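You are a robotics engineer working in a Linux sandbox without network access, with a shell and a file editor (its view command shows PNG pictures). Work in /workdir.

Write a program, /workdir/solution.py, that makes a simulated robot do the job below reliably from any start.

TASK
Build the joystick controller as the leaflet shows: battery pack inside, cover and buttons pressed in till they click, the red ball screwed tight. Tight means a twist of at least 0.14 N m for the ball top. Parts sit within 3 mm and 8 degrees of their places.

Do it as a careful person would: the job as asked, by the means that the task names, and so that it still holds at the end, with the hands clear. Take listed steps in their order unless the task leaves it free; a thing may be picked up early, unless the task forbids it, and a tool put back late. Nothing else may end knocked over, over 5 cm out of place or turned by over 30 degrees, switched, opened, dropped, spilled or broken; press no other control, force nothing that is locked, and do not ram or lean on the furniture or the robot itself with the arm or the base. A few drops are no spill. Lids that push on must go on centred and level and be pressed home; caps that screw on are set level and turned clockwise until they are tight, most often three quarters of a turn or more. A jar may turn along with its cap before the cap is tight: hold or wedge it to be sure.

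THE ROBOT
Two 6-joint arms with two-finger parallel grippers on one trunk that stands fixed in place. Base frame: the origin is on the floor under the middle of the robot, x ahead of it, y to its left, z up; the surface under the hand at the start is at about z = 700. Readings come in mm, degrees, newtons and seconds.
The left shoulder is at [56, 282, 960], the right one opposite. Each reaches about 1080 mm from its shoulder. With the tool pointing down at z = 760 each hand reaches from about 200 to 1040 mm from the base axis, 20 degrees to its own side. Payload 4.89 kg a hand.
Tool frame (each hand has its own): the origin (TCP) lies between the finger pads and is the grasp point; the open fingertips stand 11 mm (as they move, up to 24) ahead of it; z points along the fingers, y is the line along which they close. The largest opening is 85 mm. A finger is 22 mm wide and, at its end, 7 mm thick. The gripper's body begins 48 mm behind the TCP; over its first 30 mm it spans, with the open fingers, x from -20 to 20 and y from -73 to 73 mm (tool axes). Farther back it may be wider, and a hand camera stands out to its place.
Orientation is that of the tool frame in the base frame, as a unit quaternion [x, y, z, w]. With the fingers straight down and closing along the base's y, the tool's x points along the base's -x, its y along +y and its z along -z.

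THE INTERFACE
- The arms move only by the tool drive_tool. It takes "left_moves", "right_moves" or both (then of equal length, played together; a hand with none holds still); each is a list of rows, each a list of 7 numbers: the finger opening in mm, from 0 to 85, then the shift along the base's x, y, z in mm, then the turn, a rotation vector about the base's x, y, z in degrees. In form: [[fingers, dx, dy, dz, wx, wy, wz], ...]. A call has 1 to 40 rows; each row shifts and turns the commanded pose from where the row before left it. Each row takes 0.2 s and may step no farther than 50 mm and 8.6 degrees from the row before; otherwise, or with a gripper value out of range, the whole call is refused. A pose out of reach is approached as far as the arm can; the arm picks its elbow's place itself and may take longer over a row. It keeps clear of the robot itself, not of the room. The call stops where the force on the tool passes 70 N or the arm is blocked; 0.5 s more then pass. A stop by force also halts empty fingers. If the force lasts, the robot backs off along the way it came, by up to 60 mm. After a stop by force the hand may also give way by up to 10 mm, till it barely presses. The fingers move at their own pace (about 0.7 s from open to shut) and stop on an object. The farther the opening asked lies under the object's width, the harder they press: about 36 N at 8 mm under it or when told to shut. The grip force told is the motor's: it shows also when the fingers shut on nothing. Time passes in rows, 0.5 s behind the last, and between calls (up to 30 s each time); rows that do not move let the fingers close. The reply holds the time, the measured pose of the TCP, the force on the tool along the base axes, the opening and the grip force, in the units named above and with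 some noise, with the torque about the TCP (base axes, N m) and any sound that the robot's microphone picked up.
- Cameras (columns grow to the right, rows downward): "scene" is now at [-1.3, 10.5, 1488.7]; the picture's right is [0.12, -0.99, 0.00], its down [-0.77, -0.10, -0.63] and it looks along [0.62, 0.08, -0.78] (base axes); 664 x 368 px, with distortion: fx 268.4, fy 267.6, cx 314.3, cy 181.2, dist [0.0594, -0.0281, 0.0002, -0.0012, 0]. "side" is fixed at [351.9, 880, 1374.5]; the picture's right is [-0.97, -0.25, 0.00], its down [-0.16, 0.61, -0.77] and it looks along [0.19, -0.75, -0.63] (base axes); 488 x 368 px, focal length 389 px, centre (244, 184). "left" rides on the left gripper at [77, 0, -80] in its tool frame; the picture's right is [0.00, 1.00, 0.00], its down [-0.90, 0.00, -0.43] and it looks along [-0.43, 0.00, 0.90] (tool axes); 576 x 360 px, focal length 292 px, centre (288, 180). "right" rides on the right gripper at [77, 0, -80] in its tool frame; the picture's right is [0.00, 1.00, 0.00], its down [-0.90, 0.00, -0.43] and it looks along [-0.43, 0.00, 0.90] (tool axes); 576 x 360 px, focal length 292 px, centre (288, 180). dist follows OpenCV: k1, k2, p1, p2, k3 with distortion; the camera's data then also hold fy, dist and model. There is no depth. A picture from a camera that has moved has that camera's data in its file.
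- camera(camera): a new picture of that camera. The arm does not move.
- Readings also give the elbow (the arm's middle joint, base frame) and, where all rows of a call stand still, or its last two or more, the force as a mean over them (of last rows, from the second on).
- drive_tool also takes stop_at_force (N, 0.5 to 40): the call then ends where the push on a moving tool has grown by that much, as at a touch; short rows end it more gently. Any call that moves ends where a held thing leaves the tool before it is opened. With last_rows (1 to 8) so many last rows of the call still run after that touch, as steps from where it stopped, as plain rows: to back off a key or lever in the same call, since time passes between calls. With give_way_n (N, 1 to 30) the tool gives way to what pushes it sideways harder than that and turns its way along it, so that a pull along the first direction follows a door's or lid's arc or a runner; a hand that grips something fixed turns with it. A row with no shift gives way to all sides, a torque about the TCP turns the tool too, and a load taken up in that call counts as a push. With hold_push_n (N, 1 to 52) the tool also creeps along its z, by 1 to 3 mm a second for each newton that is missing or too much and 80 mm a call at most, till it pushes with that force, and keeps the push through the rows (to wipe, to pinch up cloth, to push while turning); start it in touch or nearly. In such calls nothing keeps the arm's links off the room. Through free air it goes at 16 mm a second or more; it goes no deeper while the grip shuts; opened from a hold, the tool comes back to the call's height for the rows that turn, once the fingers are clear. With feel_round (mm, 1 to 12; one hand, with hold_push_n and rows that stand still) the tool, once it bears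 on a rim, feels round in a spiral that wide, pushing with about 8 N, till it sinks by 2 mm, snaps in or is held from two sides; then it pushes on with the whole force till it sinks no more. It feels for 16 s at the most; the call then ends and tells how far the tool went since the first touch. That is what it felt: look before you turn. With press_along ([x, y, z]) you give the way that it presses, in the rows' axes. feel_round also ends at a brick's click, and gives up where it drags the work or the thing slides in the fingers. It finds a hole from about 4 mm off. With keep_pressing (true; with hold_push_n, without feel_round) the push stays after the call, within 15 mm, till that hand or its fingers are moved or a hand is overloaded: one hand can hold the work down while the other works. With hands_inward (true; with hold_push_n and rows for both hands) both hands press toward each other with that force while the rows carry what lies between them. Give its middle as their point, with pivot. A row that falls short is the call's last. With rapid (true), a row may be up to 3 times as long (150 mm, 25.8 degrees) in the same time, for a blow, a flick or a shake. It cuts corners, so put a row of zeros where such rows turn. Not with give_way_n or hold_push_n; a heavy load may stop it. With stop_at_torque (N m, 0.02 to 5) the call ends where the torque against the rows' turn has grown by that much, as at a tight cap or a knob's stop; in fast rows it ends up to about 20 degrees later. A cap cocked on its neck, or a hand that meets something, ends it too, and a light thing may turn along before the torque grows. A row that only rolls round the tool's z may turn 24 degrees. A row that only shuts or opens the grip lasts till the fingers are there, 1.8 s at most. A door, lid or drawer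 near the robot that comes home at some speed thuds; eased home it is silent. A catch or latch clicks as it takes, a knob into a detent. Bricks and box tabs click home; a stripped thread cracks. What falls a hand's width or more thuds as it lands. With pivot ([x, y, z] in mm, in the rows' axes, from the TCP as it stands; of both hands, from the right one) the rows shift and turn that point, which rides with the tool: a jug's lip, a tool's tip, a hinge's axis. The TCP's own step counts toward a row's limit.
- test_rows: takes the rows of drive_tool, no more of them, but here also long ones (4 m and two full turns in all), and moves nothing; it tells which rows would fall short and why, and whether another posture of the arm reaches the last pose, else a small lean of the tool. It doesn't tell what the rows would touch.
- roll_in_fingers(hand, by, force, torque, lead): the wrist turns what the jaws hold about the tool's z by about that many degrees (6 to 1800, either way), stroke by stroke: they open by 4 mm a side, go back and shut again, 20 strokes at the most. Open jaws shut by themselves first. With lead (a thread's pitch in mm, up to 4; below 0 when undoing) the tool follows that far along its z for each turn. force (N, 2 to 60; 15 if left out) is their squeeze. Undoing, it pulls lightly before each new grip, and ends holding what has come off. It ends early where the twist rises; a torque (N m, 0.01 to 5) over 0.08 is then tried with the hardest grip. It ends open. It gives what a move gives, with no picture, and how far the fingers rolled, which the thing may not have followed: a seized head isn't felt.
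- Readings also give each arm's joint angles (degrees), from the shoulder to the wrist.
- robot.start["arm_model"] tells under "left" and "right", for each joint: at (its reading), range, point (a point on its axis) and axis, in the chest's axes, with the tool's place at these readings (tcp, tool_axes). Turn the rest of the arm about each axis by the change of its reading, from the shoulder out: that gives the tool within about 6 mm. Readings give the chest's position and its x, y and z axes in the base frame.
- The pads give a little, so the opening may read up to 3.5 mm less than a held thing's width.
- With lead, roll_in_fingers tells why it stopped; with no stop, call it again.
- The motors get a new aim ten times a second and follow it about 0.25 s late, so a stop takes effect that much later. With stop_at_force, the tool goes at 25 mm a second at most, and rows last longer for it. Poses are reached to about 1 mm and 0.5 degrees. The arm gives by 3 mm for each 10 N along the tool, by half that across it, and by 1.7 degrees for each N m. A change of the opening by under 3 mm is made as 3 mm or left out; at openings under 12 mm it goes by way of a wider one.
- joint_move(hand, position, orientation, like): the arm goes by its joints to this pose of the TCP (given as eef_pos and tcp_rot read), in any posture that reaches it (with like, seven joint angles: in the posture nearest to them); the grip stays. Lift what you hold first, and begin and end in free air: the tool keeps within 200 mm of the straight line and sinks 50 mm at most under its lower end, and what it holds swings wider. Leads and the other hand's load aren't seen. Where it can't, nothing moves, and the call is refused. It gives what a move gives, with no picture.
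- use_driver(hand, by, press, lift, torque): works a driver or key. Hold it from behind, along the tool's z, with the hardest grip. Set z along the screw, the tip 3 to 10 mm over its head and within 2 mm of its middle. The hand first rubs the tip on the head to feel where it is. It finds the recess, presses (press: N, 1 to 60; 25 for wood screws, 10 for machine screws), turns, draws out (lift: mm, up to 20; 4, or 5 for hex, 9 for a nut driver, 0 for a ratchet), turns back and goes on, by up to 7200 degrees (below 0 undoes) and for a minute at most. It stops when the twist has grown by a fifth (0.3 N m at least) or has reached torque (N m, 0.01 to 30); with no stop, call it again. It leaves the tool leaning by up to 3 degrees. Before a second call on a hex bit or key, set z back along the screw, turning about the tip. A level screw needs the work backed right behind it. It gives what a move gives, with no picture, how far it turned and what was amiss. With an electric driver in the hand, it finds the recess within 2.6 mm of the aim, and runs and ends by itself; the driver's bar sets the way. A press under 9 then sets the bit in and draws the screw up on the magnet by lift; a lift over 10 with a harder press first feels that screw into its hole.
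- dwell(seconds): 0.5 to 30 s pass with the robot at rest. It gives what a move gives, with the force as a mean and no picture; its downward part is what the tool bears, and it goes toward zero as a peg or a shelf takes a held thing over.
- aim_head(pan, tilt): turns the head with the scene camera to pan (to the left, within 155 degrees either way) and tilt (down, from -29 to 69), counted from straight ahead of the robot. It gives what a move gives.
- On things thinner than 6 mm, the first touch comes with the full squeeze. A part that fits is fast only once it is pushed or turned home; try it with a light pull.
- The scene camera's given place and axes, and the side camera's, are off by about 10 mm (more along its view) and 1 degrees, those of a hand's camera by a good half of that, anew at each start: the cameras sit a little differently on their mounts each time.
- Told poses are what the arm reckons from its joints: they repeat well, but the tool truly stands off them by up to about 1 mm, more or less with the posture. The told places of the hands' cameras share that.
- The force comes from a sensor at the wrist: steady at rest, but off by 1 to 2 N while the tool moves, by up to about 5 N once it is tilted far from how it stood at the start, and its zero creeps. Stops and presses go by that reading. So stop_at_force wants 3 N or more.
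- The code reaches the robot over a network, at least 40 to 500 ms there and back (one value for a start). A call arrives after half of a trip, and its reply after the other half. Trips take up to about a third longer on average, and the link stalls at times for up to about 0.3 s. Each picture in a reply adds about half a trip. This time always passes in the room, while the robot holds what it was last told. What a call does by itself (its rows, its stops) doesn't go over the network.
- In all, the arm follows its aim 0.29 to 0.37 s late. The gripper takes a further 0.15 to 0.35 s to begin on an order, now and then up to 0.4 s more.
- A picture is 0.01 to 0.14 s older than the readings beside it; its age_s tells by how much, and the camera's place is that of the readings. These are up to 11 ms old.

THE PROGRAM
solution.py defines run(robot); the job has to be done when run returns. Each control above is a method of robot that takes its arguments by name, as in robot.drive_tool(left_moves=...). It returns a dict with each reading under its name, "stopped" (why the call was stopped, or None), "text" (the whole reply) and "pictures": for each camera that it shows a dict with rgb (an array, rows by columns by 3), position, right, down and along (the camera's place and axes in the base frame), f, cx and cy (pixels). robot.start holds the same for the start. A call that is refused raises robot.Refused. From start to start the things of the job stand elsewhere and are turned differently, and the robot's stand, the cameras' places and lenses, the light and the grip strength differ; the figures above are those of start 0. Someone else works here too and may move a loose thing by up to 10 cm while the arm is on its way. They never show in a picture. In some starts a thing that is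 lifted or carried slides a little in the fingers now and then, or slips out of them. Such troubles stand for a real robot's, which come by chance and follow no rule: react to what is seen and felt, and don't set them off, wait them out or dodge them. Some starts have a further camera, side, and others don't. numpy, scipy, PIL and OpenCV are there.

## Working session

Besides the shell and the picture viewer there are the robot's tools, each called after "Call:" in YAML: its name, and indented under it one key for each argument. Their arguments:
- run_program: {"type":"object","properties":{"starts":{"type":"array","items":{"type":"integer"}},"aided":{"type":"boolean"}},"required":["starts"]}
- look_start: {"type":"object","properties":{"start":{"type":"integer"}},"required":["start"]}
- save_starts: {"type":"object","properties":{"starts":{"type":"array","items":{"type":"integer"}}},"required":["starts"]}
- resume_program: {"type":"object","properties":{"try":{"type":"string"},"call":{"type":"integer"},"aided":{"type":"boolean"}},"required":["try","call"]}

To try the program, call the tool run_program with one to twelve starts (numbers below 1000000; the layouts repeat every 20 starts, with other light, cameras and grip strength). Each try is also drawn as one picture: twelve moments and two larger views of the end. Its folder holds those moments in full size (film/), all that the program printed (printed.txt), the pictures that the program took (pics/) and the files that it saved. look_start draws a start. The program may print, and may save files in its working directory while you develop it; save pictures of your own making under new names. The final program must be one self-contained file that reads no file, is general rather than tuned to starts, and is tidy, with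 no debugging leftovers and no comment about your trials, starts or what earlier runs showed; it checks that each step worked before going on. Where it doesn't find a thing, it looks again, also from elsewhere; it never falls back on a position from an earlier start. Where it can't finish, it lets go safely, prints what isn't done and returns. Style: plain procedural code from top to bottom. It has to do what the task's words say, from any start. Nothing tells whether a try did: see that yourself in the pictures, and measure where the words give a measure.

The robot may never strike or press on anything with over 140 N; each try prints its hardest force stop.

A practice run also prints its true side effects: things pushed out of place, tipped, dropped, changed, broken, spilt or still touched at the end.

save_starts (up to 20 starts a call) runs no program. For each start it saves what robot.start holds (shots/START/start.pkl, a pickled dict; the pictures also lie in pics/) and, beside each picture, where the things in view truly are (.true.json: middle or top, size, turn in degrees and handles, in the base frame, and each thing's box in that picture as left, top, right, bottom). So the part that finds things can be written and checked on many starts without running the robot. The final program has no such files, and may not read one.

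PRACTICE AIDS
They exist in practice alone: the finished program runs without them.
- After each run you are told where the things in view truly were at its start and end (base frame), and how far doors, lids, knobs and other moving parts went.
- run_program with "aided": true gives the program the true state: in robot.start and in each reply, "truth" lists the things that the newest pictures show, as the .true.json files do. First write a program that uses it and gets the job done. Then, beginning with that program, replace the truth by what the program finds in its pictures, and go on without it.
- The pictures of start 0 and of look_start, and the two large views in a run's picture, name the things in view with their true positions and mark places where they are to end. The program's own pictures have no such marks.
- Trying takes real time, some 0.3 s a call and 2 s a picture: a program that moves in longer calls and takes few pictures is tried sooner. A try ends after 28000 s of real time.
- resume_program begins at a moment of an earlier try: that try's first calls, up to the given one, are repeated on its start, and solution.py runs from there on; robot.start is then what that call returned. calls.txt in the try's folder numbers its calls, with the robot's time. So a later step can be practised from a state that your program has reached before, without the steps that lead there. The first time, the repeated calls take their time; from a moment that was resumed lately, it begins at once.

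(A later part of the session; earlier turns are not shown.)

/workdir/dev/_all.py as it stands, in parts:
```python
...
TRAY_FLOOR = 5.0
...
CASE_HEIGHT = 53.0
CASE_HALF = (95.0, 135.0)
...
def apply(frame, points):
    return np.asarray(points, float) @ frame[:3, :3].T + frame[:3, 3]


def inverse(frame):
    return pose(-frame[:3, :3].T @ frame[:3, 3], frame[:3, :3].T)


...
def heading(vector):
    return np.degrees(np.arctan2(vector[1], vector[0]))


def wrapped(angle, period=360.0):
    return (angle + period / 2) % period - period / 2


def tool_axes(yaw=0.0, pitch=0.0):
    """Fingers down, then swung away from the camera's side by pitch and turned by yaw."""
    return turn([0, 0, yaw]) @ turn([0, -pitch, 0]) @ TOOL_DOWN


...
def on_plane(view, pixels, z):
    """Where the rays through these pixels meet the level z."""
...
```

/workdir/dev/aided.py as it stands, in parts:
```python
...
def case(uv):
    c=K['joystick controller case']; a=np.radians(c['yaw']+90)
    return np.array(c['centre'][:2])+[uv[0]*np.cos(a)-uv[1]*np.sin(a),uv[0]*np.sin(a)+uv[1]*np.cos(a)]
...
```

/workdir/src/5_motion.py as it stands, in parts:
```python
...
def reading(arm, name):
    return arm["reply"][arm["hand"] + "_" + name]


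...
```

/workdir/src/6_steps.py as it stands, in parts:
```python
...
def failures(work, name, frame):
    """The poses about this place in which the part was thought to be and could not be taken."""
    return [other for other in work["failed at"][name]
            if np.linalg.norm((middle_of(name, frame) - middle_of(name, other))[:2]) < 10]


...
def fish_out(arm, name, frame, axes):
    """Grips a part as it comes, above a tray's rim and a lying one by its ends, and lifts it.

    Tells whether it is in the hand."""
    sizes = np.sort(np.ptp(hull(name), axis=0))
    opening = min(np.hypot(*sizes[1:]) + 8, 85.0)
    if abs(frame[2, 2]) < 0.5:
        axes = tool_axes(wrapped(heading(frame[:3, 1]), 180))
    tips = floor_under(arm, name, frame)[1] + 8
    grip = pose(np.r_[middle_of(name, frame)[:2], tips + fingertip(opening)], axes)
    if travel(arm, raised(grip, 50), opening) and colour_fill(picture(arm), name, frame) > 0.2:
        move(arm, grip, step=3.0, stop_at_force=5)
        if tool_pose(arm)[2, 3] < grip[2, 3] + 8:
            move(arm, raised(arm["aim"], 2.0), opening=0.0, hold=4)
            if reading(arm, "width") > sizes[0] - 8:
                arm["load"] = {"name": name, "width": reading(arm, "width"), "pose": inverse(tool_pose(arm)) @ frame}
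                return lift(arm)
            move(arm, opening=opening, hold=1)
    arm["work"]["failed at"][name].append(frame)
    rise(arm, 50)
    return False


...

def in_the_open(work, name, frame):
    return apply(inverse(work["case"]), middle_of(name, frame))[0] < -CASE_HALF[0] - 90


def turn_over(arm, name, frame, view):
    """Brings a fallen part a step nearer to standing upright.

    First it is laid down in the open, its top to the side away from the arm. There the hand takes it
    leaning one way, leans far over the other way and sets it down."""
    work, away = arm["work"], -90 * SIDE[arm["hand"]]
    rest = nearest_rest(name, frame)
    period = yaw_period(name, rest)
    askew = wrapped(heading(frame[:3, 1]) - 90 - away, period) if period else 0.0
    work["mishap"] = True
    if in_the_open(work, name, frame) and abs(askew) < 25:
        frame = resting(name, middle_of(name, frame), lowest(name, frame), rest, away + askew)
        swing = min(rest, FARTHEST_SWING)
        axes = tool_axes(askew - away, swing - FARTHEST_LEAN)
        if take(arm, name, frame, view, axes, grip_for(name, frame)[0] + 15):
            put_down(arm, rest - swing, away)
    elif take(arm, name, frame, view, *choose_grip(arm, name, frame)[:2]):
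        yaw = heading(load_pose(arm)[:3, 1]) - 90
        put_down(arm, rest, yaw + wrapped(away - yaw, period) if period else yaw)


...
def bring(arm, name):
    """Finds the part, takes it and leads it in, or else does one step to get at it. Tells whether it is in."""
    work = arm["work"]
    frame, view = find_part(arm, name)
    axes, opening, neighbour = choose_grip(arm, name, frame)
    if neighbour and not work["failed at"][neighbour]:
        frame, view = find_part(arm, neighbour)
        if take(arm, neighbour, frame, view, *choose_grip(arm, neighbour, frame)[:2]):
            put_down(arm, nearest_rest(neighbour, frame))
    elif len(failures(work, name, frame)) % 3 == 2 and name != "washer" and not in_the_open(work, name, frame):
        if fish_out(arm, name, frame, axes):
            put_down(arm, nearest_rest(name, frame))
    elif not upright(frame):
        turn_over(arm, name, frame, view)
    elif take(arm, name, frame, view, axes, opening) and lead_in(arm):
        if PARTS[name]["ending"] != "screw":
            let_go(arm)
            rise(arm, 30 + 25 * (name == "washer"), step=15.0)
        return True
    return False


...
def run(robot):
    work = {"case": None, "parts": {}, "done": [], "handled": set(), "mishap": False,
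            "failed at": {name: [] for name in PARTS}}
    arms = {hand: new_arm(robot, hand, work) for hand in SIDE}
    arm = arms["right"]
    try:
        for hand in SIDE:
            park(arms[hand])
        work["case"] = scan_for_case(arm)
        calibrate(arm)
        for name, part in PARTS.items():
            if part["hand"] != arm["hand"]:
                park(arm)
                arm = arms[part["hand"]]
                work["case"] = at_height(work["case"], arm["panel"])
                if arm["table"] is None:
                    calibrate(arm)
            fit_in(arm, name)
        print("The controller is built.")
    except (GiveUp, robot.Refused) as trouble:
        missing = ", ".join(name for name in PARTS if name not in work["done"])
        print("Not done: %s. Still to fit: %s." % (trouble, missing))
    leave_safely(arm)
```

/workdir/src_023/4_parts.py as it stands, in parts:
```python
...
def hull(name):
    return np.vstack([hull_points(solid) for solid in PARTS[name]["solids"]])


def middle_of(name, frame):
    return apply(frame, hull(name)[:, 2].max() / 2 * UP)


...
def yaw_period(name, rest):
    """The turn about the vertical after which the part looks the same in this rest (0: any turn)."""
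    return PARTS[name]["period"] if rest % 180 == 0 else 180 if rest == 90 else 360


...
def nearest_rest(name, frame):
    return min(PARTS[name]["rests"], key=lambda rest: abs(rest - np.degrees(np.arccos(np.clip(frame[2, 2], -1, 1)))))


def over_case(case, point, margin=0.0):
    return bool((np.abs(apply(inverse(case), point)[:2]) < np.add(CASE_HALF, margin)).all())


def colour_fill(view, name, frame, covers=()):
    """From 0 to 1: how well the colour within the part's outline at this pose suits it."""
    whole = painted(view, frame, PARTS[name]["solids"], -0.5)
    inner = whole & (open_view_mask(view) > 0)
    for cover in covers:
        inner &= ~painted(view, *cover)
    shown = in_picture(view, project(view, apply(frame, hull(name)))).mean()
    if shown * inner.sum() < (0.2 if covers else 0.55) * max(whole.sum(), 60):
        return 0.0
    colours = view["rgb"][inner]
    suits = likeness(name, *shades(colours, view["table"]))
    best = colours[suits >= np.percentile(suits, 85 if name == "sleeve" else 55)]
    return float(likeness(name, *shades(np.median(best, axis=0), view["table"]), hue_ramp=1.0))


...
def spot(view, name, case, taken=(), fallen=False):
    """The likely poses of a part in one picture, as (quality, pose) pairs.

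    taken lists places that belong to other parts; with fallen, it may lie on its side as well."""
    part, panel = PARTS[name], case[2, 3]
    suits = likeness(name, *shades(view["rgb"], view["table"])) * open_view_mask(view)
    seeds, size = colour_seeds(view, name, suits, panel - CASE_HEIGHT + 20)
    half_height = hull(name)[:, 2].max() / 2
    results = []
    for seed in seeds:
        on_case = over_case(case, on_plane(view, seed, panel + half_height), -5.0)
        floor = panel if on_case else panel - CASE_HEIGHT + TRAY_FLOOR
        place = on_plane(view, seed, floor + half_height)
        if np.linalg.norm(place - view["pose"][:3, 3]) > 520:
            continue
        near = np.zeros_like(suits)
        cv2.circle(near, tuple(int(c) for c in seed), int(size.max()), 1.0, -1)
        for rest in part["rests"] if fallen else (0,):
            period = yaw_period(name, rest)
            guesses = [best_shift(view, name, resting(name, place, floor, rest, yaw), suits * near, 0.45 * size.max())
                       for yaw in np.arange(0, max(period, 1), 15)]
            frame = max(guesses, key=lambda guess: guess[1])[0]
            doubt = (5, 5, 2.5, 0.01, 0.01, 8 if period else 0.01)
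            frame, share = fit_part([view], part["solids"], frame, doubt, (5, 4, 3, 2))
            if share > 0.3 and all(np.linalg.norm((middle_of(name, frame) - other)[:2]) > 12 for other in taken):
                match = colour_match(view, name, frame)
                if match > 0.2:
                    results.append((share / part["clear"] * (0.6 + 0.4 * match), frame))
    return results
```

```bash
cd /workdir && cat > dev/ed.py <<'E'
def edit(p,*pairs):
    s=open(p).read()
    for a,b in pairs:
        assert s.count(a)==1,(s.count(a),a)
        s=s.replace(a,b)
    open(p,'w').write(s)
E
python3 - <<'E'
import sys; sys.path.insert(0,'dev')
from ed import edit
edit('src/4_parts.py',('''def colour_fill(view''','''def in_the_open(case, point):
    """Whether the point lies over the bare table in front of the case and the trays."""
    return apply(inverse(case), point)[0] < -CASE_HALF[0] - 90


def floor_at(case, point):
    """The level that a part at this point most likely rests on: the panel, the table or a tray."""
    if over_case(case, point, -5.0):
        return case[2, 3]
    return case[2, 3] - CASE_HEIGHT + (0.0 if in_the_open(case, point) else TRAY_FLOOR)


def colour_fill(view'''),
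('''        on_case = over_case(case, on_plane(view, seed, panel + half_height), -5.0)
        floor = panel if on_case else panel - CASE_HEIGHT + TRAY_FLOOR
        place = on_plane(view, seed, floor + half_height)
''','''        place = on_plane(view, seed, panel + half_height)
        if not over_case(case, place, -5.0):
            place = on_plane(view, seed, panel - CASE_HEIGHT + half_height)
            floor = panel - CASE_HEIGHT + (0.0 if in_the_open(case, place) else TRAY_FLOOR)
        else:
            floor = panel
        place = on_plane(view, seed, floor + half_height)
'''))
s=open('src/4_parts.py').read()
a=s.index('def floor_at'); b=s.index('def colour_fill'); s=s[:a]+s[b:]
s=s.replace('''        place = on_plane(view, seed, panel + half_height)
        if not over_case(case, place, -5.0):
            place = on_plane(view, seed, panel - CASE_HEIGHT + half_height)
            floor = panel - CASE_HEIGHT + (0.0 if in_the_open(case, place) else TRAY_FLOOR)
        else:
            floor = panel
''','''        floor = panel - CASE_HEIGHT
        if over_case(case, on_plane(view, seed, panel + half_height), -5.0):
            floor = panel
        elif not in_the_open(case, on_plane(view, seed, floor + half_height)):
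            floor += TRAY_FLOOR
''')
open('src/4_parts.py','w').write(s)
edit('src/6_steps.py',('''def in_the_open(work, name, frame):
    return apply(inverse(work["case"]), middle_of(name, frame))[0] < -CASE_HALF[0] - 90


''',''),
('''    if in_the_open(work, name, frame) and abs(askew) < 25:''','''    if in_the_open(work["case"], middle_of(name, frame)) and abs(askew) < 25:'''),
('''    elif len(failures(work, name, frame)) % 3 == 2 and name != "washer" and not in_the_open(work, name, frame):''',
'''    elif len(failures(work, name, frame)) % 3 == 2 and name != "washer" \\
            and not in_the_open(work["case"], middle_of(name, frame)):'''),
('''    """Grips a part as it comes, above a tray's rim and a lying one by its ends, and lifts it.

    Tells whether it is in the hand."""
    sizes = np.sort(np.ptp(hull(name), axis=0))
    opening = min(np.hypot(*sizes[1:]) + 8, 85.0)
    if abs(frame[2, 2]) < 0.5:
        axes = tool_axes(wrapped(heading(frame[:3, 1]), 180))
''','''    """Grips a part as it comes, across the usual way and above a tray's rim, and lifts it.

    Tells whether it is in the hand."""
    if yaw_period(name, nearest_rest(name, frame)):
        axes = tool_axes(wrapped(heading(frame[:3, 1]), 180))
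    opening = np.ptp(apply(frame, hull(name)) @ axes[:, 1]) + 17
'''),
('''            if reading(arm, "width") > sizes[0] - 8:''','''            if reading(arm, "width") > np.ptp(hull(name), axis=0).min() - 8:'''),
('''    except (GiveUp, robot.Refused) as trouble:''','''    except (GiveUp, robot.Refused, ValueError, cv2.error) as trouble:'''))
E
cat src/*.py > /tmp/all.py; python3 -m pyflakes /tmp/all.py; awk 'length>120{print FILENAME": "FNR": "$0}' src/*.py
```

```text
src/3_case.py: 19:     return (np.clip((blue - min(wood, -0.3) - 0.3) / 0.2, 0, 1) * np.clip((rgb.max(-1) - 22) / 16, 0, 1)).astype(np.float32)
src/4_parts.py: 17:         lines = [circle(middle + side * size[2] * UP, radius, spacing) for side in (-1, 1) for radius in size[:2] if radius]
src/4_parts.py: 75:         np.maximum((saturations[0] - saturation) / (0.08 + 0.4 * saturations[0]), (saturation - saturations[1]) / 0.15), \
src/5_motion.py: 51:     count = int(np.ceil(max(np.linalg.norm(shift) / step, (np.linalg.norm((last - first)[:2]) + abs(last - first)[2]) / swing, 1)))
src/5_motion.py: 60:     there = np.linalg.norm(tool[:3, 3] - goal[:3, 3]) < 3 and np.linalg.norm(turn_vector(tool[:3, :3] @ goal[:3, :3].T)) < 2
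src/5_motion.py: 180:     covers = built(work) + list(covers) + ([(view["tool"] @ load["pose"], PARTS[load["name"]]["solids"])] if load else [])
src/6_steps.py: 510:         frame, share = fit_part([view], part["solids"], seat, (0.3, 0.3, 3, 1, 1, 0.01), (4, 3, 2, 1.5), covers + [body])
python3.13: No module named pyflakes
```

```bash
cd /workdir && wc -l src/*.py && cat dev/build.sh && awk 'length>120 {print FILENAME": "FNR": "length}' src/*.py
```

```text
  107 src/1_model.py
  215 src/2_geometry.py
  131 src/3_case.py
  212 src/4_parts.py
  202 src/5_motion.py
  581 src/6_steps.py
 1448 total
#!/bin/bash
cd /workdir; cat src/*.py "$@" > solution.py; python3 -m py_compile solution.py && python3 -m pyflakes solution.py 2>/dev/null; wc -l solution.py
src/3_case.py: 19: 124
src/4_parts.py: 17: 124
src/4_parts.py: 75: 122
src/5_motion.py: 51: 131
src/5_motion.py: 60: 124
src/5_motion.py: 180: 122
src/6_steps.py: 510: 121
```

```bash
cd /workdir && cat src/1_model.py src/2_*.py
```

```text
"""Builds the joystick controller of the leaflet. Lengths are in mm, angles in degrees, forces in N."""
import cv2
import numpy as np
from scipy.spatial.transform import Rotation

UP = np.array([0.0, 0.0, 1.0])
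TOOL_DOWN = np.diag([-1.0, 1.0, -1.0])
CAMERA_AT = np.array([77.0, 0.0, -80.0])
CAMERA_AXES = np.array([[0.0, -0.903, -0.4297], [1.0, 0.0, 0.0], [0.0, -0.4297, 0.903]])
PAD_HALF_WIDTH = 11.0
ARM_BASE = (60.0, 420.0)
ARM_REACH = 890.0
SIDE = {"left": 1.0, "right": -1.0}
FARTHEST_LEAN = 63.0
FARTHEST_SWING = 97.0

TABLE_Z = 700.0
TABLE_TINT = np.array([0.39, 0.0, -0.42])
TRAY_FLOOR = 5.0
RAIL_TOP = 13.0

# How well a part's shape and colour have to suit a picture, on a scale up to about 1.
SURE = 0.8
LIKELY = 0.6
POSSIBLE = 0.45

# The peak twists (N m) at which a last stroke on the ball ends; the lower ones serve a grip that slips.
TWISTS = (0.45, 0.3, 0.2)

# The case's frame lies in the middle of its panel: x away from the player, y to the left.
CASE_HEIGHT = 53.0
CASE_HALF = (95.0, 135.0)
WELL = (68.0, 70.0)
WELL_HALF = (15.8, 29.8)
SHAFT = (-25.0, 78.0)
SHAFT_HEIGHT = 43.0
DIAL_RADIUS = 45.35
HOLES = {
    "white": (68.0, -45.0, 11.85), "pink": (68.0, -95.0, 11.85),
    "red": (2.0, -12.0, 14.75), "yellow": (12.0, -56.0, 14.75), "green": (2.0, -100.0, 14.75),
    "blue": (-52.0, -12.0, 14.75), "orange": (-42.0, -56.0, 14.75), "teal": (-52.0, -100.0, 14.75),
}

# A solid is ("box", middle, half sizes), ("drum", middle, (radius, bore, half height))
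# or ("ball", middle, (radius, 0, height of the middle over its flat foot)).
CASE_SOLIDS = [("box", (0, 0, -CASE_HEIGHT / 2), CASE_HALF + (CASE_HEIGHT / 2,)),
               ("drum", SHAFT + (SHAFT_HEIGHT / 2,), (4.5, 0, SHAFT_HEIGHT / 2))]

# The parts in the leaflet's order. A part's frame lies in the middle of its foot, z up; the fingers close along y.
#   solids, height  its shape
#   rests           the turns about y at which it can lie
#   period          the turn about z after which it looks the same (0: any turn)
#   colour          the ranges of its hue, its saturation and its brightness against the table
#   clear           the share of its edges that a good picture shows
#   hand            the hand that fits it
#   grip            the width between the fingers, the height gripped and the height of the fingertips
#   fallen_grip     the same for a part that has fallen over, where it differs
#   seat            its foot's place in the case's frame
#   entry           its foot's height over the panel where it meets the case
#   sink, within    how far the hand leads it in from there, and the depth that shows that it has gone in
#   ending          what fastens it
BIG_BUTTON = dict(
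    solids=[("drum", (0, 0, 10.7), (14.0, 0, 10.7)), ("drum", (0, 0, 23.5), (16.8, 0, 2.1)),
            ("drum", (0, 0, 28.1), (11.9, 0, 2.5))],
    height=32.0, rests=(0, 83, 180), period=0, clear=0.75,
    hand="right", grip=(34.0, 21.0, 14.0), entry=0.0, sink=9.0, within=5.0, ending="click")
SMALL_BUTTON = dict(
    BIG_BUTTON, grip=(28.0, 21.0, 14.0),
    solids=[("drum", (0, 0, 10.7), (10.9, 0, 10.7)), ("drum", (0, 0, 23.5), (13.8, 0, 2.1)),
            ("drum", (0, 0, 28.1), (9.1, 0, 2.5))])
PARTS = {
    "battery": dict(
        solids=[("box", (0, 0, 12.0), (14.7, 28.5, 11.7))],
        height=24.0, rests=(0, 90), period=180, colour=((-150, -110), (0.6, 9), (-0.7, 9)), clear=0.88,
        hand="left", grip=(58.0, 12.0, 9.0), seat=WELL + (-30.0,), entry=0.0, sink=7.0, within=3.5, ending="push"),
    "cover": dict(
        solids=[("box", (0, 0, 2.0), (15.0, 29.0, 2.0)), ("box", (0, 0, 5.0), (20.8, 34.9, 1.0)),
                ("box", (0, 0, 11.5), (5.1, 19.6, 5.5))],
        height=18.0, rests=(0, 143, 180), period=180, colour=((-180, 180), (0, 0.2), (-0.45, 0.2)), clear=0.75,
        hand="left", grip=(40.0, 12.0, 7.5), fallen_grip=(70.0, 5.0, -4.0),
        seat=WELL + (-4.0,), entry=0.0, sink=4.0, within=1.5, ending="click"),
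    "white": dict(SMALL_BUTTON, colour=((-180, 180), (0, 0.16), (0.3, 9))),
    "pink": dict(SMALL_BUTTON, colour=((2, 32), (0.4, 0.8), (0.35, 9))),
    "red": dict(BIG_BUTTON, colour=((-22, 10), (0.95, 9), (-0.6, 9))),
    "yellow": dict(BIG_BUTTON, colour=((-98, -75), (0.8, 9), (0.1, 9))),
    "green": dict(BIG_BUTTON, colour=((-155, -115), (0.6, 9), (-0.7, 9))),
    "blue": dict(BIG_BUTTON, colour=((105, 155), (0.45, 9), (-0.5, 9))),
    "orange": dict(BIG_BUTTON, colour=((-75, -40), (1.0, 9), (0.3, 9))),
    "teal": dict(BIG_BUTTON, colour=((170, 205), (0.6, 9), (-0.7, 9))),
    "sleeve": dict(
        solids=[("drum", (0, 0, 16.45), (7.0, 4.7, 16.45))],
        height=33.0, rests=(0, 90), period=0, colour=((-180, 180), (0, 0.25), (0.1, 9)), clear=0.92,
        hand="left", grip=(14.0, 22.0, 13.0), seat=SHAFT + (0.0,), entry=SHAFT_HEIGHT, sink=39.0, within=20.0,
        ending=None),
    "washer": dict(
        solids=[("drum", (0, 0, 1.25), (20.0, 7.6, 1.25))],
        height=2.5, rests=(0,), period=0, colour=((-180, 180), (0, 0.24), (-1.15, -0.45)), clear=0.9,
        hand="left", grip=(40.0, 1.2, -5.5), seat=SHAFT + (0.0,), entry=SHAFT_HEIGHT, sink=33.0, within=16.0,
        ending=None),
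    "ball": dict(
        solids=[("ball", (0, 0, 14.5), (17.4, 0, 14.5))],
        height=32.0, rests=(0,), period=0, colour=((-22, 10), (1.1, 9), (-0.7, 9)), clear=0.95,
        hand="left", grip=(35.0, 14.5, 4.0), seat=SHAFT + (33.0,), entry=SHAFT_HEIGHT, sink=6.0, within=1.5,
        ending="screw"),
}
for button, hole in HOLES.items():
    PARTS[button]["seat"] = hole[:2] + (-22.0,)


# ---------------------------------------------------------------- poses and pictures

def turn(vector):
    return Rotation.from_rotvec(np.asarray(vector, float), degrees=True).as_matrix()


def turn_vector(matrix):
    return Rotation.from_matrix(matrix).as_rotvec(degrees=True)


def pose(place, axes=None):
    result = np.eye(4)
    result[:3, 3] = place
    if axes is not None:
        result[:3, :3] = axes
    return result


def apply(frame, points):
    return np.asarray(points, float) @ frame[:3, :3].T + frame[:3, 3]


def inverse(frame):
    return pose(-frame[:3, :3].T @ frame[:3, 3], frame[:3, :3].T)


def nudged(frame, change):
    """The pose shifted by change[:3] and turned about its own origin by change[3:]."""
    return pose(frame[:3, 3] + change[:3], turn(change[3:]) @ frame[:3, :3])


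def unit(vectors):
    return vectors / (np.linalg.norm(vectors, axis=-1, keepdims=True) + 1e-9)


def heading(vector):
    return np.degrees(np.arctan2(vector[1], vector[0]))


def wrapped(angle, period=360.0):
    return (angle + period / 2) % period - period / 2


def tool_axes(yaw=0.0, pitch=0.0):
    """Fingers down, then swung away from the camera's side by pitch and turned by yaw."""
    return turn([0, 0, yaw]) @ turn([0, -pitch, 0]) @ TOOL_DOWN


def fingertip(opening):
    """How far the fingertips stand ahead of the TCP; the fingers swing on 57.5 mm links."""
    return np.sqrt(57.5 ** 2 - (opening / 2 - 5.5) ** 2) - 33.0


def project(view, points):
    local = (np.asarray(points, float) - view["pose"][:3, 3]) @ view["pose"][:3, :3]
    flat = local[..., :2] / np.maximum(local[..., 2:], 1.0)
    r2 = np.minimum((flat ** 2).sum(-1, keepdims=True), 2.5)
    return flat * (1 + view["k"][0] * r2 + view["k"][1] * r2 ** 2) * view["f"] + view["centre"]


def on_plane(view, pixels, z):
    """Where the rays through these pixels meet the level z."""
    bent = (np.asarray(pixels, float) - view["centre"]) / view["f"]
    flat = bent
    for _ in range(4):
        r2 = np.minimum((flat ** 2).sum(-1, keepdims=True), 2.5)
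        flat = bent / (1 + view["k"][0] * r2 + view["k"][1] * r2 ** 2)
    rays = np.concatenate([flat, np.ones_like(flat[..., :1])], -1) @ view["pose"][:3, :3].T
    eye = view["pose"][:3, 3]
    return eye + rays * (z - eye[2]) / np.minimum(rays[..., 2:], -0.02)


def in_picture(view, pixels, margin=3):
    size = np.array(view["rgb"].shape[1::-1])
    return ((pixels > margin) & (pixels < size - margin)).all(-1)


def sample(image, pixels, mode=cv2.INTER_LINEAR):
    grid = np.clip(pixels - 0.5, -1e4, 1e4).astype(np.float32)
    return cv2.remap(image, grid[..., 0], grid[..., 1], mode, borderMode=cv2.BORDER_REPLICATE)


def make_view(picture, tool=None, opening=None, mount=None):
    """A picture with its camera's pose; a hand camera's pose follows from the tool's and the mount."""
    rgb = picture["rgb"].astype(np.float32)
    view = {"rgb": cv2.GaussianBlur(rgb, (0, 0), 0.6), "tool": tool, "opening": opening,
            "f": np.array([picture["f"], picture.get("fy", picture["f"])]),
            "centre": np.array([picture["cx"], picture["cy"]]),
            "k": np.array(picture.get("dist", [0.0, 0.0]))[:2]}
    if tool is None:
        axes = np.array([picture["right"], picture["down"], picture["along"]]).T
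        view["pose"] = pose(picture["position"], axes)
    else:
        view["pose"] = tool @ mount
    return view


# ---------------------------------------------------------------- solids and their edges

def inside(solids, points, margin=0.0):
    hit = np.zeros(points.shape[:-1], bool)
    for kind, middle, size in solids:
        offset = points - middle
        if kind == "box":
            hit |= (np.abs(offset) < np.add(size, margin)).all(-1)
        elif kind == "drum":
            radius = np.hypot(offset[..., 0], offset[..., 1])
            hit |= (radius < size[0] + margin) & (radius >= size[1] - abs(margin) * (size[1] == 0) - margin) \
                & (np.abs(offset[..., 2]) < size[2] + margin)
        else:
            hit |= (np.linalg.norm(offset, axis=-1) < size[0] + margin) & (offset[..., 2] > -size[2] - margin)
    return hit


def circle(middle, radius, spacing=2.0):
    """Points of a level circle and the directions along it, anticlockwise."""
    angles = np.linspace(0, 2 * np.pi, max(12, int(2 * np.pi * radius / spacing)), endpoint=False)
    cos, sin, zero = np.cos(angles), np.sin(angles), np.zeros_like(angles)
    return middle + radius * np.stack([cos, sin, zero], -1), np.stack([-sin, cos, zero], -1)


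def segment(start, end, spacing=2.0):
    start, end = np.asarray(start, float), np.asarray(end, float)
    count = max(1, int(np.linalg.norm(end - start) / spacing))
    shares = (np.arange(count)[:, None] + 1.0) / (count + 1)
    return start + shares * (end - start), np.tile(unit(end - start), (count, 1))


def rectangle(middle, half, spacing=2.0):
    corners = np.array(middle) + np.array([[1, 1, 0], [-1, 1, 0], [-1, -1, 0], [1, -1, 0]]) * [half[0], half[1], 0]
    return joined([segment(corners[i - 1], corners[i], spacing) for i in range(4)])


def joined(lines):
    return np.vstack([line[0] for line in lines]), np.vstack([line[1] for line in lines])


def gripper_solids(opening):
    """The two fingers with their links and the gripper's body, in the tool frame."""
    tip = fingertip(opening)
    solids = [("box", (0, 0, -85), (24, 66, 38))]
    for side in (-1, 1):
        solids.append(("box", (0, side * (opening / 2 + 4), tip - 19), (PAD_HALF_WIDTH, 4, 19)))
        solids.append(("box", (0, side * (opening / 2 + 10), tip - 25), (8, 5, 16)))
        solids.append(("box", (0, side * (opening / 4 + 29), tip - 57), (19, opening / 4 + 14, 19)))
    return solids


def hidden_by(view, points, frame, solids, margin=0.0):
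    """Which points these solids, standing at frame, hide from the camera."""
    local = apply(inverse(frame), points)
    eye = apply(inverse(frame), view["pose"][:3, 3])
    hit = np.zeros(len(points), bool)
    ways = unit(eye - local)
    for solid in solids:
        reach = np.linalg.norm(solid[2]) + 1
        nearest = ((np.asarray(solid[1]) - local) * ways).sum(-1)
        close = np.linalg.norm(local + ways * nearest[:, None] - solid[1], axis=-1) < reach + margin
        if close.any():
            steps = nearest[close, None] + np.linspace(-reach, reach, 40)
            along = local[close, None] + ways[close, None] * steps[..., None]
            hit[close] |= (inside([solid], along, margin) & (steps > 0.5)).any(-1)
    return hit


def in_sight(view, points, covers=()):
    """Which points show in the picture, past the fingers and the covers: (frame, solids) pairs."""
    seen = in_picture(view, project(view, points))
    if view["tool"] is not None:
        covers = list(covers) + [(view["tool"], gripper_solids(view["opening"]))]
    for frame, solids in covers:
        seen[seen] = ~hidden_by(view, points[seen], frame, solids, 1.0)
    return seen


def seek_edges(view, points, ways, reach, ridge=False):
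    """Searches across each line for its edge, or for a bright ridge.

    Returns the pixels found, the directions searched and a weight for each find."""
    pixels = project(view, points)
    along = unit(project(view, points + 0.2 * ways) - pixels)
    across = np.stack([-along[:, 1], along[:, 0]], -1)
    steps = np.arange(-reach - 2.5, reach + 2.51, 0.5)
    line = pixels[:, None] + across[:, None] * steps[:, None]
    profile = sum(sample(view["rgb"], line + side * along[:, None], cv2.INTER_CUBIC) for side in (-1, 0, 1)) / 3
    if ridge:
        bright = profile[..., :2].mean(-1)
        strength = bright[:, 4:-4] - (bright[:, :-8] + bright[:, 8:]) / 2
    else:
        strength = np.linalg.norm(profile[:, 5:-3] - profile[:, 3:-5], axis=-1)
    steps = steps[4:-4]
    before, here, after = strength[:, :-2], strength[:, 1:-1], strength[:, 2:]
    peaks = np.where((here >= before) & (here > after), here, 0) * np.exp(-0.5 * (steps[1:-1] / (reach + 0.5)) ** 2)
    rows, best = np.arange(len(points)), peaks.argmax(1)
    before, here, after = before[rows, best], here[rows, best], after[rows, best]
    shift = np.clip(0.25 * (before - after) / np.minimum(before - 2 * here + after, -1e-6), -0.25, 0.25)
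    weight = np.clip((peaks[rows, best] - 2.5) / 10, 0, 1)
    return pixels + across * (steps[1:-1][best] + shift)[:, None], across, weight


def solve(misfit, doubt, start, softness):
    """Robust Gauss-Newton steps on misfit(x), in pixels, with x held near zero within doubt."""
    x = np.array(start, float)
    base = misfit(x)
    slopes = np.stack([(misfit(x + step) - base) / 0.01 for step in 0.01 * np.eye(len(x))], -1)
    stiffness = np.diag(1.0 / np.asarray(doubt, float) ** 2)
    change = np.zeros(len(x))
    for _ in range(6):
        errors = base + slopes @ change
        weights = 1 / (1 + (errors / softness) ** 2)
        change -= np.linalg.solve(slopes.T @ (weights[:, None] * slopes) + stiffness,
                                  slopes.T @ (weights * errors) + stiffness @ (x + change))
    return x + change
```

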